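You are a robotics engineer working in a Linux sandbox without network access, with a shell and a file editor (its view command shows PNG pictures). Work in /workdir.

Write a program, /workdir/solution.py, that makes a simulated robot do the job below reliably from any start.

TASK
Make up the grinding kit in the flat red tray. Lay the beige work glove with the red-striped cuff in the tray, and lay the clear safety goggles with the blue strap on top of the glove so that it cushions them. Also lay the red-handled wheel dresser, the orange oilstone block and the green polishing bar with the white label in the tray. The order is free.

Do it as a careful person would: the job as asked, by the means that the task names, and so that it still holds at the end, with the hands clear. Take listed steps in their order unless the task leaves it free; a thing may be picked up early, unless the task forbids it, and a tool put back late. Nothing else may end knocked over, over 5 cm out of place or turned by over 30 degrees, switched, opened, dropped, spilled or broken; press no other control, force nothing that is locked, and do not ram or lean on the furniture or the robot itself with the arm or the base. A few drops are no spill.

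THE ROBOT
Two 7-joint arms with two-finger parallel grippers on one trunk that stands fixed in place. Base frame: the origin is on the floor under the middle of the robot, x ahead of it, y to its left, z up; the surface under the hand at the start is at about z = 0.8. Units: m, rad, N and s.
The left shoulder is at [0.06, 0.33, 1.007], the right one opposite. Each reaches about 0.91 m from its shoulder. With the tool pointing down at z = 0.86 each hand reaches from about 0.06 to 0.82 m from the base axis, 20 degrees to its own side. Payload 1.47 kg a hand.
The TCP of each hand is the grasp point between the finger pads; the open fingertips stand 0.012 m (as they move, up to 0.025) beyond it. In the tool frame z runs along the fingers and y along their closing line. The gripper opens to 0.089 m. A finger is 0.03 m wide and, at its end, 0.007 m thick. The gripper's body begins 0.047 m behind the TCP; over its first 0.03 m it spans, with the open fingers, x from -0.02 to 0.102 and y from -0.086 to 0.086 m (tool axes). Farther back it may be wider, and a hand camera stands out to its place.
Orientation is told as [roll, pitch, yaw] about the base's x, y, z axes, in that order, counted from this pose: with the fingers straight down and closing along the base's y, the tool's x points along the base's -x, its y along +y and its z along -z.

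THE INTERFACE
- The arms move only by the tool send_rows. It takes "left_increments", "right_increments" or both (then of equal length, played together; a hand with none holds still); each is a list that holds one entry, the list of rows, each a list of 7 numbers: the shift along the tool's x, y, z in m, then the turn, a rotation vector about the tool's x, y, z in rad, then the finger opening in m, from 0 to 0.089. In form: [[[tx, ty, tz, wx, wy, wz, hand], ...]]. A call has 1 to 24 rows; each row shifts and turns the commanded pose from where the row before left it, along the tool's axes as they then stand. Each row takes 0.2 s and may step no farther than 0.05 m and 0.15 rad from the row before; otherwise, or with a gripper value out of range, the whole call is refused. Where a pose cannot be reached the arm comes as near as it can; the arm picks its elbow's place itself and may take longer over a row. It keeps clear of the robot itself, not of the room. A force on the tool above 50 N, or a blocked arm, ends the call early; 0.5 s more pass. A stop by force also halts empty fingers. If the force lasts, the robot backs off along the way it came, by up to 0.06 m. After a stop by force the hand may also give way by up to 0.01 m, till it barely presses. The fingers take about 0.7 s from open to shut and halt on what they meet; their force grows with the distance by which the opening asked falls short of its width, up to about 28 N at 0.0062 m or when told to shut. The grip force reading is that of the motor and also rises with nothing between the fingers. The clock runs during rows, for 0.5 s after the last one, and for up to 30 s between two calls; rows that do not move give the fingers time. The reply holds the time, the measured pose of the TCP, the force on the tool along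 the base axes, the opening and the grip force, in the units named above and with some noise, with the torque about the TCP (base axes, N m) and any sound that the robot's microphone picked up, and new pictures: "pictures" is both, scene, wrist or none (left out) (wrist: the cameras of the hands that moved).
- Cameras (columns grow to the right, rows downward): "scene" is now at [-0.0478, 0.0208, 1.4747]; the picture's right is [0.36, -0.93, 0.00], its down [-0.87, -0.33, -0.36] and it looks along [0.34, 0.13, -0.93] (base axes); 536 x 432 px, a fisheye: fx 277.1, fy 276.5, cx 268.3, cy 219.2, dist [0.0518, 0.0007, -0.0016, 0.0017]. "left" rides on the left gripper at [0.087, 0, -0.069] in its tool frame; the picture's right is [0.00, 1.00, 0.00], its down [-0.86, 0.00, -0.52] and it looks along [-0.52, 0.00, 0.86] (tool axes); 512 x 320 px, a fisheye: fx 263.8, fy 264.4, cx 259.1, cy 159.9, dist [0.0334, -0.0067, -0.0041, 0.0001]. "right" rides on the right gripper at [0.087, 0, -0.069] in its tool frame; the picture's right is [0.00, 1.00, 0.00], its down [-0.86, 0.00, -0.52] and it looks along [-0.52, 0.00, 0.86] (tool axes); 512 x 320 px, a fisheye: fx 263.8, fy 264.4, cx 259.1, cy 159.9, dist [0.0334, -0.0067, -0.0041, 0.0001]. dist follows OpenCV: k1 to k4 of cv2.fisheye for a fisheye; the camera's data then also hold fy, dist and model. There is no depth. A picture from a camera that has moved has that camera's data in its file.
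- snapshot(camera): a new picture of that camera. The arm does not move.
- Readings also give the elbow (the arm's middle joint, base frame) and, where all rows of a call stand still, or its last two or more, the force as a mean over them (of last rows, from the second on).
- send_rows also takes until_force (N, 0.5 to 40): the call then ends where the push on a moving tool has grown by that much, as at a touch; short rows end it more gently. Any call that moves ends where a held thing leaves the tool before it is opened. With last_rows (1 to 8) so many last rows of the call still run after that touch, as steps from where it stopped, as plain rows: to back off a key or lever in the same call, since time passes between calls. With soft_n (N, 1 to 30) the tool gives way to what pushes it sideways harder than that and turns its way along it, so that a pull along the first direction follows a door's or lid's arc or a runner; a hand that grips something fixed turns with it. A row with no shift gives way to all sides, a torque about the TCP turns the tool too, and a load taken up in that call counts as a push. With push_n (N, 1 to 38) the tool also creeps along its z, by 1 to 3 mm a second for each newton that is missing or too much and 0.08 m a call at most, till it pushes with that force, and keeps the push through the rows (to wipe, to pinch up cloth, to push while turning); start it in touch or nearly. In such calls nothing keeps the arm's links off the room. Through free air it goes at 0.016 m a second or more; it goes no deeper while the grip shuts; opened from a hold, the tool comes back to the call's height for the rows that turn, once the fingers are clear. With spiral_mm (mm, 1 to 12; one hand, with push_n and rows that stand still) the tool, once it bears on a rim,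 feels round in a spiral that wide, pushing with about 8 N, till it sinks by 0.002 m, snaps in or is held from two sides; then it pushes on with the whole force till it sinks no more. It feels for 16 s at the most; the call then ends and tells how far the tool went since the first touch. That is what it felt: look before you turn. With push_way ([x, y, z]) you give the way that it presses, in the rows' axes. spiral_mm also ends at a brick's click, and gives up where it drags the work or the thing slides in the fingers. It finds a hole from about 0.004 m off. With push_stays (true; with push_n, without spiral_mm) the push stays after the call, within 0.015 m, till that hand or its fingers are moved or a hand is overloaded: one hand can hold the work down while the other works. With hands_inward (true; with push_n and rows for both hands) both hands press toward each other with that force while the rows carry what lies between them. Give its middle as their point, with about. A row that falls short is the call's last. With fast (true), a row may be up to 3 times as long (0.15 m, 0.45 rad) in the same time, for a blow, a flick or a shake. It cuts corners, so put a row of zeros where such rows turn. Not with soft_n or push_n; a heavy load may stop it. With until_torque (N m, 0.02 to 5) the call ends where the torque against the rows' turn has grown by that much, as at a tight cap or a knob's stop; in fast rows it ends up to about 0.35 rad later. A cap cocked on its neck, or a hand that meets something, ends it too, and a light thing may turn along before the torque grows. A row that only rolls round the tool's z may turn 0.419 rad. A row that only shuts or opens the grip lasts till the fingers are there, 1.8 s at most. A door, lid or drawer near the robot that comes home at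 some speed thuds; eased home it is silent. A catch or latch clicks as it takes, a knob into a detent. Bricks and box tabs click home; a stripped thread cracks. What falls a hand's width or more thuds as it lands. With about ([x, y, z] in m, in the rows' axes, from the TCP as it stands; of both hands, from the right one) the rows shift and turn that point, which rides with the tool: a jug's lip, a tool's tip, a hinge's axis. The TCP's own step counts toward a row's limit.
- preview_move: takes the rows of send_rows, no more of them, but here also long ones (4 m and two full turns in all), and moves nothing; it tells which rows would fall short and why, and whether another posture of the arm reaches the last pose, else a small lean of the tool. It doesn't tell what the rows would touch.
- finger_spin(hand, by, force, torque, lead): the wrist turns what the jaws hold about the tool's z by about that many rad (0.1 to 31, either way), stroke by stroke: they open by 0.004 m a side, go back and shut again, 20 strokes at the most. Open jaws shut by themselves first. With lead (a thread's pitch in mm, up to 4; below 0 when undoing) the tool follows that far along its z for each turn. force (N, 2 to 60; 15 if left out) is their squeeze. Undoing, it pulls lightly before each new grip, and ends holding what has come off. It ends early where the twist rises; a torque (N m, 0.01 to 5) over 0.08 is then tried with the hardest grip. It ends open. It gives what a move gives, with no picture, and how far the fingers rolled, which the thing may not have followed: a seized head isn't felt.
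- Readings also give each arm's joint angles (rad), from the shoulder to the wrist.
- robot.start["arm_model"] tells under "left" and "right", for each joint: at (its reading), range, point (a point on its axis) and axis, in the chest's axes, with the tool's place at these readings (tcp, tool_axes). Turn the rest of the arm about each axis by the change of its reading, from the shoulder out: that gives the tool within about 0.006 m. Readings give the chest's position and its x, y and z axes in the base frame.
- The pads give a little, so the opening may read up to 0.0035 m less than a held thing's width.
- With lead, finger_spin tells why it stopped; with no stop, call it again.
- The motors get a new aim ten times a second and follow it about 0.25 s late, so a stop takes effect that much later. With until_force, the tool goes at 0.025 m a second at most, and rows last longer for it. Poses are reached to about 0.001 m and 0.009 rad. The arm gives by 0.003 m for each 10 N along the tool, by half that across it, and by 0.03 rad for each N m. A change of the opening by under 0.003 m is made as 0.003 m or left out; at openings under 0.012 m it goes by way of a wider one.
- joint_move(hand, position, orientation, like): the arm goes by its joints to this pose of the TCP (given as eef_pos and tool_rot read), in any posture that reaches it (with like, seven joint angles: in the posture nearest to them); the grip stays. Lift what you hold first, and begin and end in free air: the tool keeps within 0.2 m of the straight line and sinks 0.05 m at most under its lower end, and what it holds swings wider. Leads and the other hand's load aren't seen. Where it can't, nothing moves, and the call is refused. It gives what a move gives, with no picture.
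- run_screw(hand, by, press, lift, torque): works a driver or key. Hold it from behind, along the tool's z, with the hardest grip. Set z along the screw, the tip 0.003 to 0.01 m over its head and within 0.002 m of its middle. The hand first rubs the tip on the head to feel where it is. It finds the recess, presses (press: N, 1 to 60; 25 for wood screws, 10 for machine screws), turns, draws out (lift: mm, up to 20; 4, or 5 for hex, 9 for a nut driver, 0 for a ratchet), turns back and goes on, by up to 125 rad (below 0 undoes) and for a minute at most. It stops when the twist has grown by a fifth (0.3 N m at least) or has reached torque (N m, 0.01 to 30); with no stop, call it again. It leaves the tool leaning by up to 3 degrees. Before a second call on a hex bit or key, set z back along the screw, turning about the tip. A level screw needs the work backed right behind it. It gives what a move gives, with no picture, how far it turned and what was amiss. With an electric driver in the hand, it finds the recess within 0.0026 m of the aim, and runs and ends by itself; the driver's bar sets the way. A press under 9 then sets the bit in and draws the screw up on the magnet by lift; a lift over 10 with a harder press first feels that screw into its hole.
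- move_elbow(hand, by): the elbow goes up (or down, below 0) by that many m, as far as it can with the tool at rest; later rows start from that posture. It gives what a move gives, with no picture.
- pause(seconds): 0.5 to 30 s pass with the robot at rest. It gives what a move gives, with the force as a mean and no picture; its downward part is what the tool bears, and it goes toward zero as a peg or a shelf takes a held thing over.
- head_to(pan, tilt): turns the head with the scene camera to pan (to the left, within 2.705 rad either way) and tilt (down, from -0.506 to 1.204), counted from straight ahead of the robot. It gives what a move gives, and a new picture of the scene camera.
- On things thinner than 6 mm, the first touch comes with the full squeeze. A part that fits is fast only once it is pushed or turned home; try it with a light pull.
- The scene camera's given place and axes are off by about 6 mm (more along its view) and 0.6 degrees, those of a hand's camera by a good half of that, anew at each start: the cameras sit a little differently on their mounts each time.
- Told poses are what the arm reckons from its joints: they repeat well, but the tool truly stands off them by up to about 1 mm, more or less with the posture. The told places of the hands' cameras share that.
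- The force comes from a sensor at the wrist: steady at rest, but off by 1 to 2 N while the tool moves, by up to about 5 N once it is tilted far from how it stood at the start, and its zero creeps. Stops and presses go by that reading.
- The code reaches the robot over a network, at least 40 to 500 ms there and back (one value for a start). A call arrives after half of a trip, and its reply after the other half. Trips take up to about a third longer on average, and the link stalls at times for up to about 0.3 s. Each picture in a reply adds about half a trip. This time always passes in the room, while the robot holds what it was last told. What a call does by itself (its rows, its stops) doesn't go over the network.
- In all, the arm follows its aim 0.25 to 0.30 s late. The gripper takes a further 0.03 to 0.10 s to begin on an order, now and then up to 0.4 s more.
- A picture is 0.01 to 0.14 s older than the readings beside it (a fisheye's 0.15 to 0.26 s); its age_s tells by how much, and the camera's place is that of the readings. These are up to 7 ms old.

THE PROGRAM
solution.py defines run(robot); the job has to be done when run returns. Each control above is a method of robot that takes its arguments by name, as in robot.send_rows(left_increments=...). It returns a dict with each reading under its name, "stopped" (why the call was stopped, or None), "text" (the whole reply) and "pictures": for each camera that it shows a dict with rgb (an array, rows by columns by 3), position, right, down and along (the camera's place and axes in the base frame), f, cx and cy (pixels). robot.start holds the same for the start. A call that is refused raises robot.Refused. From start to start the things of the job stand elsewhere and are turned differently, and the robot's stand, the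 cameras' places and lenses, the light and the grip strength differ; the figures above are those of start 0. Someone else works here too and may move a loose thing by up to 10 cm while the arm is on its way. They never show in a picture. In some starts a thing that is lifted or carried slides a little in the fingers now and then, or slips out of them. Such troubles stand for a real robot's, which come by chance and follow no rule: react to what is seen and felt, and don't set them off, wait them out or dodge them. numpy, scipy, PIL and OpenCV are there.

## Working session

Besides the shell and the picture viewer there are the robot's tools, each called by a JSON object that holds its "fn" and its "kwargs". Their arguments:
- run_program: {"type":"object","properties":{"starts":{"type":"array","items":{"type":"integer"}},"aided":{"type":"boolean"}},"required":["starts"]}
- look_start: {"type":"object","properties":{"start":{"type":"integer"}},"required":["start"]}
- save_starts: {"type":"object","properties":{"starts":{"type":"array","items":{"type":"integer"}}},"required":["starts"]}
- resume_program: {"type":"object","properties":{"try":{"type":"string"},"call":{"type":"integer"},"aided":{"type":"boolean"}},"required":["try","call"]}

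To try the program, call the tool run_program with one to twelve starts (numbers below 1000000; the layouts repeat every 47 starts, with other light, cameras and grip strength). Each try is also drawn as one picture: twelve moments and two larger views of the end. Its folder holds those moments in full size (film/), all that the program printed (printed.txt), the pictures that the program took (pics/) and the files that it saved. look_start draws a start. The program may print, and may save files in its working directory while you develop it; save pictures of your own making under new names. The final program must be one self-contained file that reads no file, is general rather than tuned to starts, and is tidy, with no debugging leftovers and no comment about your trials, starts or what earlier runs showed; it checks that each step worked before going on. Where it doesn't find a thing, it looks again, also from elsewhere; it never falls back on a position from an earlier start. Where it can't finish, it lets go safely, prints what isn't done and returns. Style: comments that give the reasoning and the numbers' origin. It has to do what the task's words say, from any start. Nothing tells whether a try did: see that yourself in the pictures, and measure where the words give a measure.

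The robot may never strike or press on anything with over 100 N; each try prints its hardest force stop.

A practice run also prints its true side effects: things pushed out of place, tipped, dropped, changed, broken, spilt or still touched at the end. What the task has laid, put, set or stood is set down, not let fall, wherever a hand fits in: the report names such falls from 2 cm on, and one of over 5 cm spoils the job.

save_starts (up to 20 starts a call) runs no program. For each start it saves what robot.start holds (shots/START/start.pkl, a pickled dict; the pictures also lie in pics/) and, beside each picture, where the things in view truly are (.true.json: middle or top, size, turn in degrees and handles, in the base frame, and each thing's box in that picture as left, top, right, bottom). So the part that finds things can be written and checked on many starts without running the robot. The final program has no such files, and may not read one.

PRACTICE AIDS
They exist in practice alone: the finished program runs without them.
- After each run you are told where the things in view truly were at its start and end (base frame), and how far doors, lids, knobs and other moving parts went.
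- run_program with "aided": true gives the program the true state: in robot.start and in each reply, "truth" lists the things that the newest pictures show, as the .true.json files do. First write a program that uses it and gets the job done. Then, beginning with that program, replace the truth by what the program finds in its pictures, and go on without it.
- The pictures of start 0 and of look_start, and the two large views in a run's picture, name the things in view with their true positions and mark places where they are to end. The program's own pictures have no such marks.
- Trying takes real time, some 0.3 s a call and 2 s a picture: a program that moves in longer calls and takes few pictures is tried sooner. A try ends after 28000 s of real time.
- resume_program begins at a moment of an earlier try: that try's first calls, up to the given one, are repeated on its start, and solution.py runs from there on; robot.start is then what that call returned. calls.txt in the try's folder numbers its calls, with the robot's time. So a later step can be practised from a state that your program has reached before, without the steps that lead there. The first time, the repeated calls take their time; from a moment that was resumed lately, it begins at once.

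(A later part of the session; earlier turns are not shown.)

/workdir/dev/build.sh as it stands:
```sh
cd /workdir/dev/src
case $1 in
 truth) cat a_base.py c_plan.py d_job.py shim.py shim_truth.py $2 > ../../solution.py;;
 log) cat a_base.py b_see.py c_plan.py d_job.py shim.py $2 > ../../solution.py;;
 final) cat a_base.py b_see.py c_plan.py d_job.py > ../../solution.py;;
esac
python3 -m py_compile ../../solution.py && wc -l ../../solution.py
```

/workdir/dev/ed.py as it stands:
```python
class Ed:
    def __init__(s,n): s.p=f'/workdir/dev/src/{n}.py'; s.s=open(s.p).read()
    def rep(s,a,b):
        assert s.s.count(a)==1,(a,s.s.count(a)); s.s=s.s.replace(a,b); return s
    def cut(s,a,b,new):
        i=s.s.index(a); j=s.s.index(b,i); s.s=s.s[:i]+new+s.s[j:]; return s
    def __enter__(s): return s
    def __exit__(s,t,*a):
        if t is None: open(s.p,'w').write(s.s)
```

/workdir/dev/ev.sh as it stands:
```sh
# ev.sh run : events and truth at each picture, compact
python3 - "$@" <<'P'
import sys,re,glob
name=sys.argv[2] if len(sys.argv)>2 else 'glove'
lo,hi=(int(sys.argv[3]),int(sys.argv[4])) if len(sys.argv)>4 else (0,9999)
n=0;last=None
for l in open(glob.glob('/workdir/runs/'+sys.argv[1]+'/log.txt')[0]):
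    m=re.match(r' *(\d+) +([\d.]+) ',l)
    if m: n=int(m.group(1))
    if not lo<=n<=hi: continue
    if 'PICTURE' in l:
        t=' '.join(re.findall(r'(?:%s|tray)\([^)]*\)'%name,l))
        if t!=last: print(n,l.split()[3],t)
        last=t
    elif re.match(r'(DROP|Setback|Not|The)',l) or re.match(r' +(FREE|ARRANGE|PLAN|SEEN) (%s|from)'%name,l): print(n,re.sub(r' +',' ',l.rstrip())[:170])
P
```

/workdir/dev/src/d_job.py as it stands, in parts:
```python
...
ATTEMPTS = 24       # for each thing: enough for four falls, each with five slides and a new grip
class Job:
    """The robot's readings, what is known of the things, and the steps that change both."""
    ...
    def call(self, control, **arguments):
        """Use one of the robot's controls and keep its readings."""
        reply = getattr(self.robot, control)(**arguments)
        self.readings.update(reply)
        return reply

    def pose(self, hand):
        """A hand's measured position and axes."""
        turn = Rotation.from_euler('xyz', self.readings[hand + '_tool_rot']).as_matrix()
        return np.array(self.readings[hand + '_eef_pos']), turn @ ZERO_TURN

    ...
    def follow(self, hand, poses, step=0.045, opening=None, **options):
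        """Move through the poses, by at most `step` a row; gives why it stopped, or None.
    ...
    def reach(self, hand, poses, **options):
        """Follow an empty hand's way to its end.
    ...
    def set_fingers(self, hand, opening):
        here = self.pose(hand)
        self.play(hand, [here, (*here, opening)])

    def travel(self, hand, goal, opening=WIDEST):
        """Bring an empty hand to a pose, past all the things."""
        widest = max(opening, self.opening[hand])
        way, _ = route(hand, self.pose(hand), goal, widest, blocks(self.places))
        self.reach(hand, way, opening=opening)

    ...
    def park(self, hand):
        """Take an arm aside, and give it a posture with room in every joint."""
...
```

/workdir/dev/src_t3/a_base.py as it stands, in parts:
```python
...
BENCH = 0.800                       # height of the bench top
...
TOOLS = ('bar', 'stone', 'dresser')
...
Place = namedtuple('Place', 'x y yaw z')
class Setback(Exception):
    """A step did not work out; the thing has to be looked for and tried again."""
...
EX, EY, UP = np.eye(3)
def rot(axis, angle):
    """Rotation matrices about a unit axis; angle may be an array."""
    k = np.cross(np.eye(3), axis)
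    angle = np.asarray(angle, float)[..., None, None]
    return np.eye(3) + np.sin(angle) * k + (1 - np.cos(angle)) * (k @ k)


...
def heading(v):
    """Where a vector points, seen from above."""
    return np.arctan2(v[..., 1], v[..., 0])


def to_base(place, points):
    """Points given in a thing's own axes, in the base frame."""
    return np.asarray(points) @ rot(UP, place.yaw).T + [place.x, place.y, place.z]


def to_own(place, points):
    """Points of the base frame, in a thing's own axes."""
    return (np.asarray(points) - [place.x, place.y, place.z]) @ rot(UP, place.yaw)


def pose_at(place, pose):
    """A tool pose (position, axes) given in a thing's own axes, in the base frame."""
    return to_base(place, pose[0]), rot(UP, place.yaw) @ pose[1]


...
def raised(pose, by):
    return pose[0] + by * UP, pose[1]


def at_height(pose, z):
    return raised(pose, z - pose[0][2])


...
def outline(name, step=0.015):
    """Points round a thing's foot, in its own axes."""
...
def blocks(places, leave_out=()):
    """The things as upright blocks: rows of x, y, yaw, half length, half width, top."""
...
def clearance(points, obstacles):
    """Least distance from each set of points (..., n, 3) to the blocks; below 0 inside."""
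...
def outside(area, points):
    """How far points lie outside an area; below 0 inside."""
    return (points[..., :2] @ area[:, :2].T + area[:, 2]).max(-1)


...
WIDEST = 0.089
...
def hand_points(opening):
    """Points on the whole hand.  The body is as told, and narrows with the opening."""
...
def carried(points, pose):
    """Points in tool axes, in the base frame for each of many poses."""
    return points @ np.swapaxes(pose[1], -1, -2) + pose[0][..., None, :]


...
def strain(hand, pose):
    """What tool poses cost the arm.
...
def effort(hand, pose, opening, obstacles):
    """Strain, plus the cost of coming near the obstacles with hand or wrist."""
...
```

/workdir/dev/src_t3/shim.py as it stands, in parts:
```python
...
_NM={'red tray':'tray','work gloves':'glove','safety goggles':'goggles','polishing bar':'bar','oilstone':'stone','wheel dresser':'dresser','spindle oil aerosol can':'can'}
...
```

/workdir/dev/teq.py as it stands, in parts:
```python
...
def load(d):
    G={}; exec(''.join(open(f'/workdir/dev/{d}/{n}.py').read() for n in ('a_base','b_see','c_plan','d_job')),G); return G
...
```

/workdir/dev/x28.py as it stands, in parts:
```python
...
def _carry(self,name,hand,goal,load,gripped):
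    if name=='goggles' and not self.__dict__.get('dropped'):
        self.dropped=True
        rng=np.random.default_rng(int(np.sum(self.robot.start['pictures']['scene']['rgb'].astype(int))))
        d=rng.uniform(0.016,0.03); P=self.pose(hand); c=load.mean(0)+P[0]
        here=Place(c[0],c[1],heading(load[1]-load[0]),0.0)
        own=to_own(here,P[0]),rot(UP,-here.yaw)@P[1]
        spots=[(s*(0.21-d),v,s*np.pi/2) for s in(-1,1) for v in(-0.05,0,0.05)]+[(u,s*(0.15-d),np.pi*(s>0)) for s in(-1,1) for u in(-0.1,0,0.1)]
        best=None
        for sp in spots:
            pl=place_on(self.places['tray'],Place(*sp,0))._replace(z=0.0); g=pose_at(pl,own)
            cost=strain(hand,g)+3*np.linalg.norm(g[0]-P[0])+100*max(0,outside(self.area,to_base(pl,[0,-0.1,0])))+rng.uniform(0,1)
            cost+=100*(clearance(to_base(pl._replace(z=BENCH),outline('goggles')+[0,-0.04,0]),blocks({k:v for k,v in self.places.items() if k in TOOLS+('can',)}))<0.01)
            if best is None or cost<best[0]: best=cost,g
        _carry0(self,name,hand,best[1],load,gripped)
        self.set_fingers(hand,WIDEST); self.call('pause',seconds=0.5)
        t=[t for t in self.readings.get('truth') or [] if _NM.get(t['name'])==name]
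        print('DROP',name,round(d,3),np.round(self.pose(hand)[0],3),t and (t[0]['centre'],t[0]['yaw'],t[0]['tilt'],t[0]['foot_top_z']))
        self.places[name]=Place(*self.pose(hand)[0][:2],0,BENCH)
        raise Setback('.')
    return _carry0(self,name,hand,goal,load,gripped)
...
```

{"fn": "run_program", "kwargs": {"starts": [161,163,165,168,170,172,178,180], "aided": true}}

```text
start 161: the program ran to its end; ended at 262 s after 107 calls; force stops 0; side effects: none; picture: runs/063_start161/film.png
truly, at the start (base frame, m): work gloves middle [0.42, 0.251, 0.813], turned -5.0 degrees; tray top [0.577, -0.097, 0.802], turned 1.0 degrees; safety goggles middle [0.761, 0.544, 0.837], turned 71.0 degrees; wheel dresser middle [0.353, -0.355, 0.812], turned 26.0 degrees; oilstone middle [0.731, -0.293, 0.81], turned 4.0 degrees; polishing bar middle [0.727, 0.142, 0.815], turned -25.0 degrees; red tray middle [0.577, -0.097, 0.812], turned 1.0 degrees
truly, at the end (base frame, m): work gloves middle [0.541, -0.096, 0.816], turned 179.0 degrees; tray top [0.578, -0.104, 0.802], turned 2.0 degrees; safety goggles middle [0.547, -0.083, 0.866], turned 89.0 degrees; wheel dresser middle [0.353, -0.355, 0.812], turned 26.0 degrees; oilstone middle [0.731, -0.293, 0.81], turned 4.0 degrees; polishing bar middle [0.727, 0.142, 0.815], turned -25.0 degrees; spindle oil aerosol can middle [0.523, 0.72, 0.92], turned 60.0 degrees
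Not done: bar, stone, dresser

start 163: the program ran to its end; ended at 259 s after 109 calls; force stops 0; side effects: none; picture: runs/063_start163/film.png
truly, at the start (base frame, m): work gloves middle [0.441, 0.439, 0.813], turned -100.0 degrees; tray top [0.605, -0.144, 0.802], turned 7.0 degrees; safety goggles middle [0.762, 0.341, 0.837], turned 89.0 degrees; wheel dresser middle [0.443, -0.454, 0.812], turned 21.0 degrees; oilstone middle [0.701, -0.384, 0.81], turned -15.0 degrees; polishing bar middle [0.605, 0.29, 0.815], turned -100.0 degrees; red tray middle [0.605, -0.144, 0.812], turned 7.0 degrees
truly, at the end (base frame, m): work gloves middle [0.566, -0.129, 0.816], turned 173.0 degrees; tray top [0.605, -0.144, 0.802], turned 7.0 degrees; safety goggles middle [0.571, -0.122, 0.866], turned -95.0 degrees; wheel dresser middle [0.443, -0.454, 0.812], turned 21.0 degrees; oilstone middle [0.701, -0.384, 0.81], turned -15.0 degrees; polishing bar middle [0.605, 0.29, 0.815], turned -100.0 degrees
Not done: bar, stone, dresser

start 165: the program ran to its end; ended at 331 s after 147 calls; force stops 0; side effects: none; picture: runs/063_start165/film.png
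truly, at the start (base frame, m): work gloves middle [0.566, 0.494, 0.813], turned -99.0 degrees; tray top [0.73, -0.05, 0.802], turned -88.0 degrees; safety goggles middle [0.812, 0.406, 0.837], turned 174.0 degrees; wheel dresser middle [0.604, -0.343, 0.812], turned -43.0 degrees; oilstone middle [0.766, -0.352, 0.81], turned -81.0 degrees; polishing bar middle [0.69, 0.243, 0.815], turned -111.0 degrees; red tray middle [0.73, -0.05, 0.812], turned -88.0 degrees
truly, at the end (base frame, m): work gloves middle [0.706, -0.079, 0.816], turned 90.0 degrees; tray top [0.733, -0.052, 0.802], turned -89.0 degrees; safety goggles middle [0.718, -0.073, 0.866], turned 1.0 degrees; wheel dresser middle [0.604, -0.343, 0.812], turned -43.0 degrees; oilstone middle [0.766, -0.352, 0.81], turned -81.0 degrees; polishing bar middle [0.69, 0.243, 0.815], turned -111.0 degrees
Setback: the glove slipped out of the fingers
Not done: bar, stone, dresser

start 168: the program ran to its end; ended at 188 s after 90 calls; force stops 0; side effects: none; picture: runs/063_start168/film.png
truly, at the start (base frame, m): work gloves middle [0.459, 0.388, 0.813], turned 28.0 degrees; tray top [0.636, 0.009, 0.802], turned -92.0 degrees; safety goggles middle [0.743, 0.521, 0.837], turned 175.0 degrees; wheel dresser middle [0.362, -0.222, 0.812], turned -42.0 degrees; oilstone middle [0.755, -0.322, 0.81], turned 12.0 degrees; polishing bar middle [0.714, 0.352, 0.815], turned 20.0 degrees; red tray middle [0.636, 0.009, 0.812], turned -92.0 degrees
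truly, at the end (base frame, m): work gloves middle [0.652, -0.016, 0.816], turned 75.0 degrees; tray top [0.64, 0.008, 0.802], turned -92.0 degrees; safety goggles middle [0.66, -0.019, 0.866], turned -29.0 degrees; wheel dresser middle [0.362, -0.222, 0.812], turned -42.0 degrees; oilstone middle [0.755, -0.322, 0.81], turned 12.0 degrees; polishing bar middle [0.714, 0.352, 0.815], turned 20.0 degrees
Not done: bar, stone, dresser

start 170: the program ran to its end; ended at 231 s after 99 calls; force stops 0; side effects: none; picture: runs/063_start170/film.png
truly, at the start (base frame, m): work gloves middle [0.502, 0.295, 0.813], turned 172.0 degrees; tray top [0.527, -0.019, 0.802], turned 0.0 degrees; safety goggles middle [0.529, 0.577, 0.837], turned -83.0 degrees; wheel dresser middle [0.468, -0.295, 0.812], turned 103.0 degrees; oilstone middle [0.548, -0.345, 0.81], turned -85.0 degrees; polishing bar middle [0.776, 0.179, 0.815], turned -84.0 degrees; red tray middle [0.527, -0.019, 0.812], turned 0.0 degrees
truly, at the end (base frame, m): work gloves middle [0.544, -0.031, 0.816], turned 180.0 degrees; tray top [0.527, -0.022, 0.802], turned 1.0 degrees; safety goggles middle [0.55, -0.021, 0.866], turned 92.0 degrees; wheel dresser middle [0.468, -0.295, 0.812], turned 103.0 degrees; oilstone middle [0.548, -0.345, 0.81], turned -85.0 degrees; polishing bar middle [0.776, 0.179, 0.815], turned -84.0 degrees
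Not done: bar, stone, dresser

start 172: the program ran to its end; ended at 257 s after 113 calls; force stops 0; side effects: none; picture: runs/063_start172/film.png
truly, at the start (base frame, m): work gloves middle [0.444, 0.262, 0.813], turned 94.0 degrees; tray top [0.556, -0.15, 0.802], turned -88.0 degrees; safety goggles middle [0.818, 0.323, 0.837], turned 179.0 degrees; wheel dresser middle [0.565, -0.441, 0.812], turned 10.0 degrees; oilstone middle [0.788, -0.351, 0.81], turned 71.0 degrees; polishing bar middle [0.617, 0.262, 0.815], turned 75.0 degrees; red tray middle [0.556, -0.15, 0.812], turned -88.0 degrees
truly, at the end (base frame, m): work gloves middle [0.543, -0.189, 0.816], turned 95.0 degrees; tray top [0.555, -0.158, 0.802], turned -88.0 degrees; safety goggles middle [0.541, -0.178, 0.866], turned -177.0 degrees; wheel dresser middle [0.565, -0.441, 0.812], turned 10.0 degrees; oilstone middle [0.788, -0.351, 0.81], turned 71.0 degrees; polishing bar middle [0.617, 0.262, 0.815], turned 75.0 degrees; spindle oil aerosol can middle [0.556, 0.67, 0.92], turned 60.0 degrees
Not done: bar, stone, dresser

start 178: the program ran to its end; ended at 216 s after 93 calls; force stops 0; side effects: none; picture: runs/063_start178/film.png
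truly, at the start (base frame, m): work gloves middle [0.418, 0.303, 0.813], turned 90.0 degrees; tray top [0.704, -0.066, 0.802], turned -90.0 degrees; safety goggles middle [0.803, 0.463, 0.837], turned 172.0 degrees; wheel dresser middle [0.464, -0.21, 0.812], turned 144.0 degrees; oilstone middle [0.776, -0.368, 0.81], turned 179.0 degrees; polishing bar middle [0.714, 0.298, 0.815], turned 20.0 degrees; red tray middle [0.704, -0.066, 0.812], turned -90.0 degrees
truly, at the end (base frame, m): work gloves middle [0.706, -0.089, 0.816], turned 81.0 degrees; tray top [0.704, -0.067, 0.802], turned -90.0 degrees; safety goggles middle [0.713, -0.096, 0.866], turned 176.0 degrees; wheel dresser middle [0.464, -0.21, 0.812], turned 144.0 degrees; oilstone middle [0.776, -0.368, 0.81], turned 179.0 degrees; polishing bar middle [0.714, 0.298, 0.815], turned 20.0 degrees
Not done: bar, stone, dresser

start 180: the program ran to its end; ended at 205 s after 91 calls; force stops 0; side effects: none; picture: runs/063_start180/film.png
truly, at the start (base frame, m): work gloves middle [0.459, 0.313, 0.813], turned 3.0 degrees; tray top [0.696, -0.007, 0.802], turned 95.0 degrees; safety goggles middle [0.554, 0.576, 0.837], turned 136.0 degrees; wheel dresser middle [0.425, -0.167, 0.812], turned -13.0 degrees; oilstone middle [0.607, -0.353, 0.81], turned -9.0 degrees; polishing bar middle [0.807, 0.288, 0.815], turned -49.0 degrees; red tray middle [0.696, -0.007, 0.812], turned 95.0 degrees
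truly, at the end (base frame, m): work gloves middle [0.712, 0.029, 0.816], turned 82.0 degrees; tray top [0.696, -0.007, 0.802], turned 95.0 degrees; safety goggles middle [0.719, 0.022, 0.866], turned 176.0 degrees; wheel dresser middle [0.425, -0.167, 0.812], turned -13.0 degrees; oilstone middle [0.607, -0.353, 0.81], turned -9.0 degrees; polishing bar middle [0.807, 0.288, 0.815], turned -49.0 degrees
Setback: the goggles slipped out of the fingers
Not done: bar, stone, dresser
```

```bash
cd /workdir && for r in runs/063_*; do echo "== $r sweeps: $(grep -c 'lower<right_goggles' $r/log.txt)"; n=$(bash dev/ev.sh $(basename $r) goggles | awk '/DROP/{print $1; exit}'); bash dev/ev.sh $(basename $r) goggles $n 999 | grep -v "PLAN\|Not done\|Setback: \.$" | sed -E 's/ tray\([^)]*\)//' | cut -c1-110 | head -9; done
```

```text
== runs/063_start161 sweeps: 0
66 DROP goggles 0.027 [0.472 0.08 0.916] ([0.464, 0.049, 0.85], 179.0, 12, [0.796, 0.904])
75 right goggles(0.464 0.049 179 z0.796-0.904 t12)
79  SEEN goggles 0.459 0.031 170 z0.802 shown 0.90 match 0.57 doubt 3 moved 228
82  SEEN goggles 0.463 0.039 -180 z0.802 shown 1.00 match 0.59 doubt 4 moved 19
103 right goggles(0.547 -0.083 89 z0.828-0.905 t1)
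== runs/063_start163 sweeps: 0
65 DROP goggles 0.023 [0.486 0.026 0.946] ([0.453, 0.014, 0.85], -154.0, 12, [0.796, 0.904])
74 right goggles(0.453 0.014 -154 z0.796-0.904 t12)
78  SEEN goggles 0.455 0.004 -153 z0.800 shown 0.95 match 0.61 doubt 3 moved 198
105 left goggles(0.571 -0.122 -95 z0.828-0.905 t1)
== runs/063_start165 sweeps: 0
104 DROP goggles 0.029 [0.549 0.046 0.913] ([0.59, 0.055, 0.854], -80.0, 15, [0.788, 0.92])
112 right goggles(0.590 0.055 -80 z0.788-0.920 t15)
116  SEEN goggles 0.604 0.050 -70 z0.802 shown 1.00 match 0.53 doubt 4 moved 129
119  SEEN goggles 0.597 0.050 -84 z0.802 shown 1.00 match 0.61 doubt 4 moved 21
143 right goggles(0.718 -0.073 1 z0.828-0.905 t1)
143  SEEN goggles 0.719 -0.074 -0 z0.828 shown 1.00 match 0.97 doubt 4 moved 10
== runs/063_start168 sweeps: 0
64 DROP goggles 0.018 [0.451 0.017 0.911] ([0.492, -0.001, 0.839], -92.0, 2, [0.798, 0.879])
68 left goggles(0.492 -0.001 -92 z0.798-0.879 t2)
68  SEEN goggles 0.495 -0.001 -93 z0.802 shown 0.90 match 0.94 doubt 6 moved 145
86 left goggles(0.660 -0.019 -29 z0.828-0.905 t1)
== runs/063_start170 sweeps: 0
66 DROP goggles 0.024 [0.424 0.158 0.908] ([0.435, 0.125, 0.839], 180.0, 2, [0.798, 0.879])
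75 right goggles(0.435 0.125 180 z0.798-0.879 t2)
75  SEEN goggles 0.435 0.128 -180 z0.800 shown 1.00 match 0.82 doubt 8 moved 220
80  SEEN goggles 0.437 0.122 179 z0.802 shown 1.00 match 0.97 doubt 4 moved 8
95 left goggles(0.550 -0.021 92 z0.828-0.905 t1)
== runs/063_start172 sweeps: 0
71 DROP goggles 0.03 [0.5 0.085 0.912] ([0.51, 0.041, 0.855], -167.0, 16, [0.788, 0.922])
79 right goggles(0.510 0.041 -167 z0.788-0.922 t16)
83  SEEN goggles 0.506 0.036 -172 z0.802 shown 0.91 match 0.54 doubt 4 moved 229
93  SEEN goggles 0.506 0.032 -168 z0.802 shown 1.00 match 0.63 doubt 4 moved 8
109 right goggles(0.541 -0.178 -177 z0.828-0.905 t1)
109  SEEN goggles 0.541 -0.178 -178 z0.828 shown 1.00 match 0.92 doubt 5 moved 10
== runs/063_start178 sweeps: 0
62 DROP goggles 0.028 [0.758 0.172 0.911] ([0.755, 0.138, 0.839], -179.0, 2, [0.798, 0.879])
70 right goggles(0.755 0.138 -179 z0.798-0.879 t2)
70  SEEN goggles 0.756 0.136 -180 z0.802 shown 0.92 match 0.80 doubt 9 moved 225
89 left goggles(0.713 -0.096 176 z0.828-0.905 t1)
89  SEEN goggles 0.712 -0.097 175 z0.828 shown 1.00 match 0.98 doubt 5 moved 8
== runs/063_start180 sweeps: 0
5 scene goggles(0.554 0.576 136 z0.799-0.876 t1)
5  SEEN goggles 0.550 0.569 136 z0.800 shown 1.00 match 0.93 doubt 16 moved -1
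30  SEEN goggles 0.557 0.576 133 z0.800 shown 0.92 match 0.84 doubt 6 moved 13
49  ARRANGE from [ 0.029 -0.022] -12 None (2.3s)
60 Setback: the goggles slipped out of the fingers
68 right goggles(0.576 0.483 138 z0.799-0.876 t1)
68  SEEN goggles 0.578 0.480 130 z0.800 shown 1.00 match 0.68 doubt 18 moved 172
72  SEEN goggles 0.575 0.484 137 z0.800 shown 1.00 match 0.99 doubt 3 moved 11
87 left goggles(0.719 0.022 176 z0.828-0.905 t1)
```

```bash
cd /workdir && python3 - <<'P'
s=open('dev/x28.py').read()
s=s.replace("d=rng.uniform(0.016,0.03)","d=rng.uniform(-0.06,-0.01)")
s=s.replace("""            cost=strain(hand,g)+""","""            R=rot(rot(UP,pl.yaw)@EX,0.9); o=to_base(pl,[0,-0.075,c[2]+0.014]); g2=(o+R@(g[0]-o)-0.035*UP,R@g[1])
            cost=strain(hand,g2)+strain(hand,g)+""")
s=s.replace("best=cost,g\n","best=cost,g,g2\n")
s=s.replace("        self.set_fingers(hand,WIDEST); self.call('pause',seconds=0.5)\n","""        self.follow(hand,[best[2]],step=0.01); self.set_fingers(hand,0.06); self.call('pause',seconds=0.5)
        p=self.pose(hand); self.reach(hand,[(p[0]-0.08*p[1][:,2],p[1])],step=0.01); self.call('pause',seconds=1)
""")
open('dev/x29.py','w').write(s)
P
bash dev/build.sh log "../x29.py"
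```

```text
1864 ../../solution.py
```

{"fn": "run_program", "kwargs": {"starts": [161,168,170,178], "aided": true}}

```text
start 161: the program ran to its end; ended at 261 s after 106 calls; force stops 0; side effects: none; picture: runs/064_start161/film.png
truly, at the start (base frame, m): work gloves middle [0.42, 0.251, 0.813], turned -5.0 degrees; tray top [0.577, -0.097, 0.802], turned 1.0 degrees; safety goggles middle [0.761, 0.544, 0.837], turned 71.0 degrees; wheel dresser middle [0.353, -0.355, 0.812], turned 26.0 degrees; oilstone middle [0.731, -0.293, 0.81], turned 4.0 degrees; polishing bar middle [0.727, 0.142, 0.815], turned -25.0 degrees; red tray middle [0.577, -0.097, 0.812], turned 1.0 degrees
truly, at the end (base frame, m): work gloves middle [0.567, -0.108, 0.816], turned 178.0 degrees; tray top [0.578, -0.101, 0.802], turned 2.0 degrees; safety goggles middle [0.574, -0.104, 0.866], turned 90.0 degrees; wheel dresser middle [0.353, -0.355, 0.812], turned 26.0 degrees; oilstone middle [0.731, -0.293, 0.81], turned 4.0 degrees; polishing bar middle [0.727, 0.142, 0.815], turned -25.0 degrees; spindle oil aerosol can middle [0.523, 0.72, 0.92], turned 60.0 degrees
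Setback: the left hand did not get where it was sent (None)
Not done: bar, stone, dresser

start 168: the program ran to its end; ended at 223 s after 149 calls; force stops 0; side effects: goggles was dropped, not set down; safety goggles was let fall 6 cm into its place; picture: runs/064_start168/film.png
truly, at the start (base frame, m): work gloves middle [0.459, 0.388, 0.813], turned 28.0 degrees; tray top [0.636, 0.009, 0.802], turned -92.0 degrees; safety goggles middle [0.743, 0.521, 0.837], turned 175.0 degrees; wheel dresser middle [0.362, -0.222, 0.812], turned -42.0 degrees; oilstone middle [0.755, -0.322, 0.81], turned 12.0 degrees; polishing bar middle [0.714, 0.352, 0.815], turned 20.0 degrees; red tray middle [0.636, 0.009, 0.812], turned -92.0 degrees
truly, at the end (base frame, m): work gloves middle [0.648, -0.001, 0.816], turned 75.0 degrees; tray top [0.636, 0.009, 0.802], turned -92.0 degrees; safety goggles middle [0.448, 0.029, 0.844], turned -88.0 degrees; wheel dresser middle [0.362, -0.222, 0.812], turned -42.0 degrees; oilstone middle [0.755, -0.322, 0.81], turned 12.0 degrees; polishing bar middle [0.714, 0.352, 0.815], turned 20.0 degrees; red tray middle [0.636, 0.009, 0.812], turned -92.0 degrees
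Setback: the left hand did not get where it was sent (None)
Setback: the left hand did not get where it was sent (None)
Setback: the left hand did not get where it was sent (None)
Setback: the left hand did not get where it was sent (None)
Setback: the left hand did not get where it was sent (None)
Setback: the left hand did not get where it was sent (None)
Setback: the left hand did not get where it was sent (None)
Setback: the left hand did not get where it was sent (None)
Setback: the left hand did not get where it was sent (None)
Setback: the left hand did not get where it was sent (None)
Setback: the left hand did not get where it was sent (None)
Setback: the left hand did not get where it was sent (None)
Setback: the left hand did not get where it was sent (None)
Setback: the left hand did not get where it was sent (None)
Setback: the left hand did not get where it was sent (None)
Setback: the left hand did not get where it was sent (None)
Setback: the left hand did not get where it was sent (None)
Setback: the left hand did not get where it was sent (None)
Setback: the left hand did not get where it was sent (None)
Setback: the left hand did not get where it was sent (None)
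Setback: the left hand did not get where it was sent (None)
Setback: the left hand did not get where it was sent (None)
Setback: the left hand did not get where it was sent (None)
Setback: the left hand did not get where it was sent (None)

start 170: the program ran to its end; ended at 382 s after 177 calls; force stops 0; side effects: goggles on the floor; goggles was dropped, not set down; picture: runs/064_start170/film.png
truly, at the start (base frame, m): work gloves middle [0.502, 0.295, 0.813], turned 172.0 degrees; tray top [0.527, -0.019, 0.802], turned 0.0 degrees; safety goggles middle [0.529, 0.577, 0.837], turned -83.0 degrees; wheel dresser middle [0.468, -0.295, 0.812], turned 103.0 degrees; oilstone middle [0.548, -0.345, 0.81], turned -85.0 degrees; polishing bar middle [0.776, 0.179, 0.815], turned -84.0 degrees; red tray middle [0.527, -0.019, 0.812], turned 0.0 degrees
truly, at the end (base frame, m): work gloves middle [0.544, -0.034, 0.816], turned 175.0 degrees; tray top [0.527, -0.019, 0.802], turned 0.0 degrees; wheel dresser middle [0.468, -0.295, 0.812], turned 103.0 degrees; oilstone middle [0.548, -0.345, 0.81], turned -85.0 degrees; polishing bar middle [0.776, 0.179, 0.815], turned -84.0 degrees
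Setback: the left hand did not get where it was sent (None)
Setback: the left hand did not get where it was sent (stopped in row 11 (left hand): the arm was blocked (arm near the robot's body); the commanded pose is now the measured one)
Setback: the left hand did not get where it was sent (None)
Setback: the left hand did not get where it was sent (None)
Setback: cannot find the goggles
Setback: cannot find the goggles
Setback: cannot find the goggles
Setback: cannot find the goggles

start 178: the program ran to its end; ended at 271 s after 115 calls; force stops 0; side effects: none; picture: runs/064_start178/film.png
truly, at the start (base frame, m): work gloves middle [0.418, 0.303, 0.813], turned 90.0 degrees; tray top [0.704, -0.066, 0.802], turned -90.0 degrees; safety goggles middle [0.803, 0.463, 0.837], turned 172.0 degrees; wheel dresser middle [0.464, -0.21, 0.812], turned 144.0 degrees; oilstone middle [0.776, -0.368, 0.81], turned 179.0 degrees; polishing bar middle [0.714, 0.298, 0.815], turned 20.0 degrees; red tray middle [0.704, -0.066, 0.812], turned -90.0 degrees
truly, at the end (base frame, m): work gloves middle [0.716, -0.083, 0.816], turned 86.0 degrees; tray top [0.704, -0.066, 0.802], turned -90.0 degrees; safety goggles middle [0.72, -0.089, 0.866], turned -4.0 degrees; wheel dresser middle [0.464, -0.21, 0.812], turned 144.0 degrees; oilstone middle [0.776, -0.368, 0.81], turned 179.0 degrees; polishing bar middle [0.714, 0.298, 0.815], turned 20.0 degrees
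Setback: the left hand did not get where it was sent (None)
Not done: bar, stone, dresser
```

```bash
cd /workdir && for r in runs/064_*; do echo "== $r sweeps: $(grep -c 'lower<right_goggles' $r/log.txt)"; n=$(grep -n -m1 "Setback" $r/log.txt | cut -d: -f1); sed -n "$((n-4)),$((n+7))p" $r/log.txt | cut -c1-200; done | head -56
```

```text
== runs/064_start161 sweeps: 0
      HELD goggles [ -6 -58  16] yaw -179.0 tilt 52 [0.819, 0.994]
 73  184.6 l set_fingers<_carry<move_thing n1   p [0.4672, 0.1681, 0.8789] r [-0.85, 0.42, -0.41] F [-0.4, -0.3, 0.0] w 0.0600 q [-1.0, 1.7, 1.7, 1.8, -0.7, 1.6, -2.5] 
 75  188.7 l reach<_carry<move_thing      n9   p [0.5108, 0.2145, 0.9274] r [-0.85, 0.42, -0.41] F [-0.5, -0.2, -0.1] w 0.0600 q [-1.0, 1.6, 1.8, 1.6, -0.6, 1.8, -2.5] 
DROP goggles -0.022 [0.511 0.215 0.927] ([0.468, 0.081, 0.843], -177.0, 6, [0.797, 0.889])
Setback: .
 77  194.8 l reach<travel<park            n24  p [0.3141, 0.4508, 1.0404] r [-0.35, 0.18, -1.25] F [-0.5, -0.2, 0.0] w 0.0887 q [-1.2, 1.7, 2.5, 2.0, -0.7, 2.7, -3.1] 
      TEXT left hand out of reach, approached as far as the arm can: row 16 (row 16: the arm would meet the robot's body; short by 0.024 m and 0.087 rad)
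 78  195.9 l reach<travel<park            n2   p [0.3143, 0.4505, 1.0404] r [-0.35, 0.18, -1.25] F [-0.4, -0.2, -0.2] w 0.0887 q [-1.2, 1.7, 2.5, 2.0, -0.7, 2.7, -3.1] 
      TEXT left hand out of reach, approached as far as the arm can: row 1 (row 1: the arm would meet the robot's body; short by 0.023 m and 0.087 rad)
Setback: the left hand did not get where it was sent (None)
 79  200.4 l park<view<inspect            n0   p [0.1698, 0.6198, 1.1199] r [0.0, 0.0, -1.94] F [-0.7, -0.3, -0.2] w 0.0887 q [-1.2, -0.6, -0.0, 2.1, -0.0, 1.6, 0.0] 
 80  206.1 r reach<travel<view            n24  p [0.5929, -0.2164, 1.1191] r [0.0, -0.0, 1.93] F [-0.1, 0.5, 0.4] w 0.0887 q [-0.6, 0.5, 1.1, 1.2, -0.4, 1.7, 1.7] 
== runs/064_start168 sweeps: 0
      HELD goggles [-2 56 18] yaw -88.0 tilt 53 [0.82, 0.996]
 74  154.4 l set_fingers<_carry<move_thing n1   p [0.3399, 0.021, 0.8748] r [0.91, 0.1, -1.5] F [-0.5, 2.2, -0.4] w 0.0596 q [-0.3, -1.2, 1.7, 2.6, 0.7, 0.4, 2.4] 
 76  157.9 l reach<_carry<move_thing      n9   p [0.2766, 0.0118, 0.9237] r [0.91, 0.1, -1.5] F [-0.7, 2.4, -0.2] w 0.0596 q [-0.0, -1.3, 1.5, 2.6, 0.6, 0.7, 2.5] 
DROP goggles -0.054 [0.277 0.012 0.923] ([0.448, 0.029, 0.844], -88.0, 7, [0.797, 0.891])
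Setback: .
 78  161.9 l reach<travel<view            n24  p [0.3056, 0.022, 0.9443] r [0.84, 0.08, -0.95] F [0.0, 2.2, -0.3] w 0.0884 q [-0.4, -1.0, 1.5, 2.3, 0.1, 1.1, 3.0] 
      TEXT left hand out of reach, approached as far as the arm can: row 6 (row 6: the arm would meet the robot's body; short by 0.006 m and 0.105 rad)
 79  162.7 l reach<travel<view            n24  p [0.3059, 0.0214, 0.9444] r [0.84, 0.08, -0.94] F [0.1, 2.4, -0.1] w 0.0884 q [-0.4, -1.0, 1.5, 2.3, 0.1, 1.1, 3.1] 
      TEXT left hand out of reach, approached as far as the arm can: row 1 (row 1: the arm would meet the robot's body; short by 0.008 m and 0.122 rad)
 80  163.5 l reach<travel<view            n2   p [0.3059, 0.0215, 0.9444] r [0.83, 0.08, -0.94] F [0.2, 2.4, -0.3] w 0.0884 q [-0.4, -1.0, 1.5, 2.3, 0.1, 1.1, 3.1] 
      TEXT left hand out of reach, approached as far as the arm can: row 1 (row 1: the arm would meet the robot's body; short by 0.008 m and 0.122 rad)
Setback: the left hand did not get where it was sent (None)
== runs/064_start170 sweeps: 0
 68  161.0 l set_fingers<_carry<move_thing n1   p [0.1943, -0.0248, 0.8743] r [-0.9, 0.0, 1.58] F [-0.5, 1.1, -0.3] w 0.0595 q [-1.0, 0.0, 2.7, 2.5, -1.1, 1.1, 0.9] 
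      TEXT heard: thud
 70  163.8 l reach<_carry<move_thing      n8   p [0.1612, -0.0249, 0.9001] r [-0.9, 0.0, 1.58] F [-0.7, 1.1, -0.2] w 0.0595 q [-0.9, 0.1, 2.7, 2.5, -1.0, 1.2, 0.8] 
      TEXT left hand out of reach, approached as far as the arm can: row 5 (row 5: the arm would meet the robot's body; short by 0.007 m and 0.0 rad)
Setback: the left hand did not get where it was sent (None)
 71  167.0 l reach<travel<park            n24  p [0.1638, 0.1978, 0.9773] r [-0.59, 0.0, 2.54] F [-0.7, 0.1, -0.6] w 0.0884 q [-1.1, 0.9, 2.7, 2.7, -0.5, 1.9, 1.2] STOP stopped in row 11 (left hand): 
      TEXT left hand out of reach, approached as far as the arm can: row 10 (row 10: the arm would meet the robot's body; short by 0.005 m and 0.017 rad)
Setback: the left hand did not get where it was sent (stopped in row 11 (left hand): the arm was blocked (arm near the robot's body); the commanded pose is now the measured one)
 72  168.8 l reach<travel<park            n24  p [0.1638, 0.2244, 0.9856] r [-0.55, 0.01, 2.65] F [-0.1, -0.2, -0.3] w 0.0884 q [-1.5, 0.9, 3.0, 2.7, -0.4, 1.8, 1.1] 
      TEXT left hand out of reach, approached as far as the arm can: row 3 (row 3: the arm would meet the robot's body; short by 0.009 m and 0.035 rad)
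 73  169.9 l reach<travel<park            n2   p [0.1796, 0.2191, 0.9948] r [-0.52, 0.04, 2.71] F [-0.3, 0.0, -0.4] w 0.0884 q [-1.5, 0.9, 2.9, 2.6, -0.5, 1.9, 1.1] 
Setback: the left hand did not get where it was sent (None)
== runs/064_start178 sweeps: 0
      HELD goggles [-10  55  16] yaw -84.0 tilt 52 [0.817, 0.996]
 73  170.6 l set_fingers<_carry<move_thing n1   p [0.4406, 0.0401, 0.8753] r [0.99, 0.36, -1.08] F [1.4, -0.6, -2.9] w 0.0595 q [2.2, 0.9, -1.3, 2.2, -0.3, 0.8, 3.1] 
 75  174.2 l reach<_carry<move_thing      n8   p [0.388, -0.0052, 0.9161] r [0.99, 0.36, -1.08] F [1.3, -0.8, -2.5] w 0.0595 q [2.3, 0.9, -1.3, 2.1, -0.2, 1.0, 3.0] 
DROP goggles -0.017 [ 0.388 -0.005  0.916] ([0.523, 0.061, 0.846], -71.0, 9, [0.797, 0.896])
Setback: .
    ROUTE cost 2169126.4 [ 0.388 -0.005  0.916] -> [0.17 0.62 1.12]
 77  182.1 l reach<travel<park            n24  p [0.284, 0.2947, 1.0147] r [0.5, 0.18, 1.48] F [-1.8, -0.6, 1.3] w 0.0883 q [1.1, 1.8, -2.3, 2.1, 0.6, 2.6, 2.9] 
 78  185.6 l reach<travel<park            n24  p [0.2407, 0.4172, 1.0551] r [0.31, 0.11, 2.55] F [0.0, 1.0, 0.6] w 0.0883 q [0.1, 1.9, -2.7, 2.1, 0.3, 2.8, 2.8] 
      TEXT left hand out of reach, approached as far as the arm can: row 10 (row 10: the arm would meet the robot's body; short by 0.007 m and 0.052 rad)
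 79  187.1 l reach<travel<park            n2   p [0.2544, 0.4217, 1.0566] r [0.3, 0.07, 2.67] F [-0.2, 1.2, 0.5] w 0.0883 q [-0.1, 1.9, -2.8, 2.1, 0.2, 2.8, 2.7] 
Setback: the left hand did not get where it was sent (None)
 80  192.7 l park<view<inspect            n0   p [0.1703, 0.62, 1.1202] r [-0.0, 0.0, -1.93] F [0.0, 0.5, 0.0] w 0.0883 q [-1.2, -0.5, -0.0, 2.1, -0.0, 1.6, 0.0] 
```

```bash
cd /workdir/dev && python3 - <<'P'
from ed import Ed
with Ed('d_job') as e:
    e.rep("""            if by_rows:
                self.travel(hand, goal)
""","""            try:
                if by_rows:
                    self.travel(hand, goal)
            except Setback:     # rows cannot undo a bad posture, but they can still go up
                self.follow(hand, [at_height(self.pose(hand), goal[0][2])])
""")
    e.rep('''        """After a setback: set down whatever a hand still holds, and get the hands clear."""''',
          '''        """After a setback: set down whatever a hand still holds, and park the arms afresh."""''')
    e.rep("""                    self.follow(hand, [at_height(self.pose(hand), BENCH + 0.11)], step=0.02)
""","""                    self.follow(hand, [at_height(self.pose(hand), BENCH + 0.11)], step=0.02)
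            self.park(hand)
""")
P
cat > x29.py <<'P'

# practice only: skip the tools, and stand the goggles on their lens on the free bench
_put0=Job.put
def _put(self,name):
    for t in TOOLS: self.attempts[t]=ATTEMPTS
    if name in TOOLS: return
    return _put0(self,name)
Job.put=_put
_carry0=Job.carry
def _carry(self,name,hand,goal,load,gripped):
    if name=='goggles' and not self.__dict__.get('dropped'):
        self.dropped=True
        P=self.pose(hand); c=load.mean(0)+P[0]
        here=Place(c[0],c[1],heading(load[1]-load[0]),0.0)
        own=to_own(here,P[0]),rot(UP,-here.yaw)@P[1]
        best=None; ob=blocks(self.places)
        for x,y,yaw in itertools.product(np.arange(0.5,0.85,0.03),np.arange(0.1,0.6,0.03),np.arange(24)*np.pi/12):
            pl=Place(x,y,yaw,0.0); g=pose_at(pl,own)
            if outside(self.area,to_base(pl,[(0,-0.12,0),(0,0.03,0)])).max()>-0.02: continue
            if clearance(to_base(pl._replace(z=BENCH),np.vstack([outline('goggles')+[0,-s,0] for s in(0,0.07)])),ob)<0.01: continue
            o=to_base(pl,[0,-0.075,c[2]+0.014]); gs=[]
            for a in (0.4,0.8,1.25):
                R=rot(rot(UP,yaw)@EX,a); gs.append((o+R@(g[0]-o),R@g[1]))
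            gs.append(raised(gs[-1],BENCH+0.012-carried(hand_points(0.06),gs[-1])[:,2].min()))
            cost=strain(hand,g)+strain(hand,gs[1])+effort(hand,gs[-1],0.06,ob)+3*np.linalg.norm(g[0]-P[0])
            if best is None or cost<best[0]: best=cost,g,gs
        print('    TIP cost',best[0])
        _carry0(self,name,hand,best[1],load,gripped)
        self.follow(hand,best[2],step=0.01); self.set_fingers(hand,0.06); self.call('pause',seconds=0.5)
        p=self.pose(hand); self.follow(hand,[(p[0]-0.08*p[1][:,2],p[1])],step=0.01); self.follow(hand,[raised(self.pose(hand),0.12)]); self.call('pause',seconds=1)
        t=[t for t in self.readings.get('truth') or [] if _NM.get(t['name'])==name]
        print('DROP',name,np.round(self.pose(hand)[0],3),t and (t[0]['centre'],t[0]['yaw'],t[0]['tilt'],t[0]['foot_top_z']))
        self.places[name]=Place(*best[1][0][:2],0,BENCH+0.08)
        raise Setback('.')
    return _carry0(self,name,hand,goal,load,gripped)
Job.carry=_carry
P
cd /workdir && bash dev/build.sh log "../x29.py"
```

```text
1871 ../../solution.py
```

{"fn": "run_program", "kwargs": {"starts": [161,168,170,178], "aided": true}}

```text
start 161: the program ran to its end; ended at 441 s after 182 calls; force stops 0; side effects: goggles on the floor; goggles was dropped, not set down; picture: runs/065_start161/film.png
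truly, at the start (base frame, m): work gloves middle [0.42, 0.251, 0.813], turned -5.0 degrees; tray top [0.577, -0.097, 0.802], turned 1.0 degrees; safety goggles middle [0.761, 0.544, 0.837], turned 71.0 degrees; wheel dresser middle [0.353, -0.355, 0.812], turned 26.0 degrees; oilstone middle [0.731, -0.293, 0.81], turned 4.0 degrees; polishing bar middle [0.727, 0.142, 0.815], turned -25.0 degrees; red tray middle [0.577, -0.097, 0.812], turned 1.0 degrees
truly, at the end (base frame, m): work gloves middle [0.539, -0.085, 0.816], turned 179.0 degrees; tray top [0.577, -0.097, 0.802], turned 1.0 degrees; safety goggles middle [1.131, -0.725, 0.037], turned -161.0 degrees; wheel dresser middle [0.353, -0.355, 0.812], turned 26.0 degrees; oilstone middle [0.731, -0.293, 0.81], turned 4.0 degrees; polishing bar middle [0.727, 0.142, 0.815], turned -25.0 degrees; spindle oil aerosol can middle [0.523, 0.72, 0.92], turned 60.0 degrees
Setback: cannot find the goggles
Setback: cannot find the goggles
Setback: cannot find the goggles
Setback: cannot find the goggles

start 168: the program ran to its end; ended at 272 s after 128 calls; force stops 0; side effects: none; picture: runs/065_start168/film.png
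truly, at the start (base frame, m): work gloves middle [0.459, 0.388, 0.813], turned 28.0 degrees; tray top [0.636, 0.009, 0.802], turned -92.0 degrees; safety goggles middle [0.743, 0.521, 0.837], turned 175.0 degrees; wheel dresser middle [0.362, -0.222, 0.812], turned -42.0 degrees; oilstone middle [0.755, -0.322, 0.81], turned 12.0 degrees; polishing bar middle [0.714, 0.352, 0.815], turned 20.0 degrees; red tray middle [0.636, 0.009, 0.812], turned -92.0 degrees
truly, at the end (base frame, m): work gloves middle [0.639, 0.001, 0.816], turned 74.0 degrees; tray top [0.636, 0.009, 0.802], turned -92.0 degrees; safety goggles middle [0.648, -0.006, 0.866], turned 166.0 degrees; wheel dresser middle [0.362, -0.222, 0.812], turned -42.0 degrees; oilstone middle [0.755, -0.322, 0.81], turned 12.0 degrees; polishing bar middle [0.714, 0.349, 0.815], turned 17.0 degrees
Setback: the fingers met something above the goggles
Setback: there is no way to grip or to slide the goggles
Not done: bar, stone, dresser

start 170: the program ran to its end; ended at 408 s after 186 calls; force stops 0; side effects: goggles on the floor; goggles was dropped, not set down; picture: runs/065_start170/film.png
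truly, at the start (base frame, m): work gloves middle [0.502, 0.295, 0.813], turned 172.0 degrees; tray top [0.527, -0.019, 0.802], turned 0.0 degrees; safety goggles middle [0.529, 0.577, 0.837], turned -83.0 degrees; wheel dresser middle [0.468, -0.295, 0.812], turned 103.0 degrees; oilstone middle [0.548, -0.345, 0.81], turned -85.0 degrees; polishing bar middle [0.776, 0.179, 0.815], turned -84.0 degrees; red tray middle [0.527, -0.019, 0.812], turned 0.0 degrees
truly, at the end (base frame, m): work gloves middle [0.541, -0.027, 0.816], turned 179.0 degrees; tray top [0.527, -0.019, 0.802], turned 0.0 degrees; safety goggles middle [0.288, 0.123, 0.058], turned -119.0 degrees; wheel dresser middle [0.468, -0.295, 0.812], turned 103.0 degrees; oilstone middle [0.548, -0.345, 0.81], turned -85.0 degrees; polishing bar middle [0.776, 0.179, 0.815], turned -84.0 degrees
Setback: cannot find the goggles
Setback: cannot find the goggles
Setback: cannot find the goggles
Setback: cannot find the goggles

start 178: the program ran to its end; ended at 466 s after 188 calls; force stops 0; side effects: none; picture: runs/065_start178/film.png
truly, at the start (base frame, m): work gloves middle [0.418, 0.303, 0.813], turned 90.0 degrees; tray top [0.704, -0.066, 0.802], turned -90.0 degrees; safety goggles middle [0.803, 0.463, 0.837], turned 172.0 degrees; wheel dresser middle [0.464, -0.21, 0.812], turned 144.0 degrees; oilstone middle [0.776, -0.368, 0.81], turned 179.0 degrees; polishing bar middle [0.714, 0.298, 0.815], turned 20.0 degrees; red tray middle [0.704, -0.066, 0.812], turned -90.0 degrees
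truly, at the end (base frame, m): work gloves middle [0.687, -0.041, 0.816], turned 76.0 degrees; tray top [0.7, -0.069, 0.802], turned -89.0 degrees; safety goggles middle [0.705, -0.048, 0.866], turned 174.0 degrees; wheel dresser middle [0.464, -0.21, 0.812], turned 144.0 degrees; oilstone middle [0.776, -0.368, 0.81], turned 179.0 degrees; polishing bar middle [0.714, 0.298, 0.815], turned 20.0 degrees
Setback: the glove slipped out of the fingers
Setback: the glove slipped out of the fingers
Not done: bar, stone, dresser
```

```bash
cd /workdir && for r in runs/065_*; do echo "== $r sweeps: $(grep -c 'lower<right_goggles' $r/log.txt)"; n=$(bash dev/ev.sh $(basename $r) goggles | awk '/DROP/{print $1; exit}'); grep -B6 "^DROP" $r/log.txt | grep "HELD\|TEXT" | cut -c1-100 | tail -3;  bash dev/ev.sh $(basename $r) goggles $n 999 | grep -v "PLAN\|Not done\|Setback: \.$" | sed -E 's/ tray\([^)]*\)//' | cut -c1-110 | head -14; done; grep -h right_goggles runs/065_*/log.txt | cut -c1-150
```

```text
== runs/065_start161 sweeps: 0
      HELD goggles [ -6 -59  17] yaw 0.0 tilt 72 [0.819, 0.996]
      TEXT heard: thud
68 DROP goggles [0.787 0.375 1.014] ([1.131, -0.725, 0.037], -161.0, 1, [-0.001, 0.076])
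74 right goggles(1.131 -0.725 -161 z-0.001-0.076 t1)
100 Setback: cannot find the goggles
126 Setback: cannot find the goggles
152 Setback: cannot find the goggles
157 right
175 right goggles(1.131 -0.725 -161 z-0.001-0.076 t1)
178 Setback: cannot find the goggles
== runs/065_start168 sweeps: 0
      HELD goggles [-4 56 18] yaw -161.0 tilt 1 [0.852, 0.93]
      HELD goggles [-5 56 19] yaw -164.0 tilt 72 [0.823, 1.008]
66 DROP goggles [0.643 0.57 1.013] ([0.701, 0.393, 0.849], -168.0, 12, [0.796, 0.903])
72 left goggles(0.701 0.393 -168 z0.796-0.903 t12)
75  SEEN goggles 0.704 0.378 -171 z0.800 shown 0.95 match 0.57 doubt 4 moved 255
78  SEEN goggles 0.703 0.383 -172 z0.800 shown 1.00 match 0.60 doubt 3 moved 6
88 Setback: the fingers met something above the goggles
96 left goggles(0.706 0.365 -169 z0.799-0.876 t1)
99  SEEN goggles 0.707 0.365 -170 z0.800 shown 1.00 match 0.98 doubt 3 moved 19
99  FREE goggles [ 0.707 0.365 -2.969 0.8 ] None (0.0s)
99 Setback: there is no way to grip or to slide the goggles
124 left goggles(0.648 -0.006 166 z0.828-0.905 t1)
== runs/065_start170 sweeps: 0
      HELD goggles [  0 -57  15] yaw 1.0 tilt 0 [0.853, 0.931]
      HELD goggles [ -1 -56  15] yaw 0.0 tilt 72 [0.826, 1.002]
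70 DROP goggles [0.5 0.399 1.011] ([0.501, 0.463, 1.034], -1.0, 42, [0.952, 1.115])
76 right goggles(0.288 0.132 -113 z-0.015-0.131 t29)
80 left goggles(0.288 0.132 -114 z-0.015-0.131 t29)
83 left goggles(0.288 0.131 -114 z-0.015-0.131 t29)
101 right goggles(0.288 0.130 -115 z-0.015-0.131 t29)
104 Setback: cannot find the goggles
109 right goggles(0.288 0.129 -115 z-0.015-0.131 t29)
123 left goggles(0.288 0.128 -116 z-0.015-0.131 t29)
130 Setback: cannot find the goggles
135 right goggles(0.288 0.127 -116 z-0.015-0.131 t29)
143 left goggles(0.288 0.127 -117 z-0.015-0.131 t29)
149 left goggles(0.288 0.126 -117 z-0.015-0.131 t29)
156 Setback: cannot find the goggles
161 right goggles(0.288 0.125 -118 z-0.015-0.131 t29)
== runs/065_start178 sweeps: 0
      HELD goggles [-7 54 19] yaw -147.0 tilt 1 [0.855, 0.933]
      HELD goggles [-8 53 18] yaw -149.0 tilt 72 [0.822, 1.005]
155 DROP goggles [0.713 0.538 1.01 ] ([0.832, 0.383, 0.837], -145.0, 1, [0.799, 0.876])
161 right goggles(0.832 0.383 -145 z0.799-0.876 t1)
166  SEEN goggles 0.832 0.383 -147 z0.800 shown 1.00 match 0.97 doubt 4 moved 225
184 left goggles(0.705 -0.048 174 z0.828-0.905 t1)
184  SEEN goggles 0.704 -0.048 173 z0.828 shown 1.00 match 0.99 doubt 4 moved 15
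```

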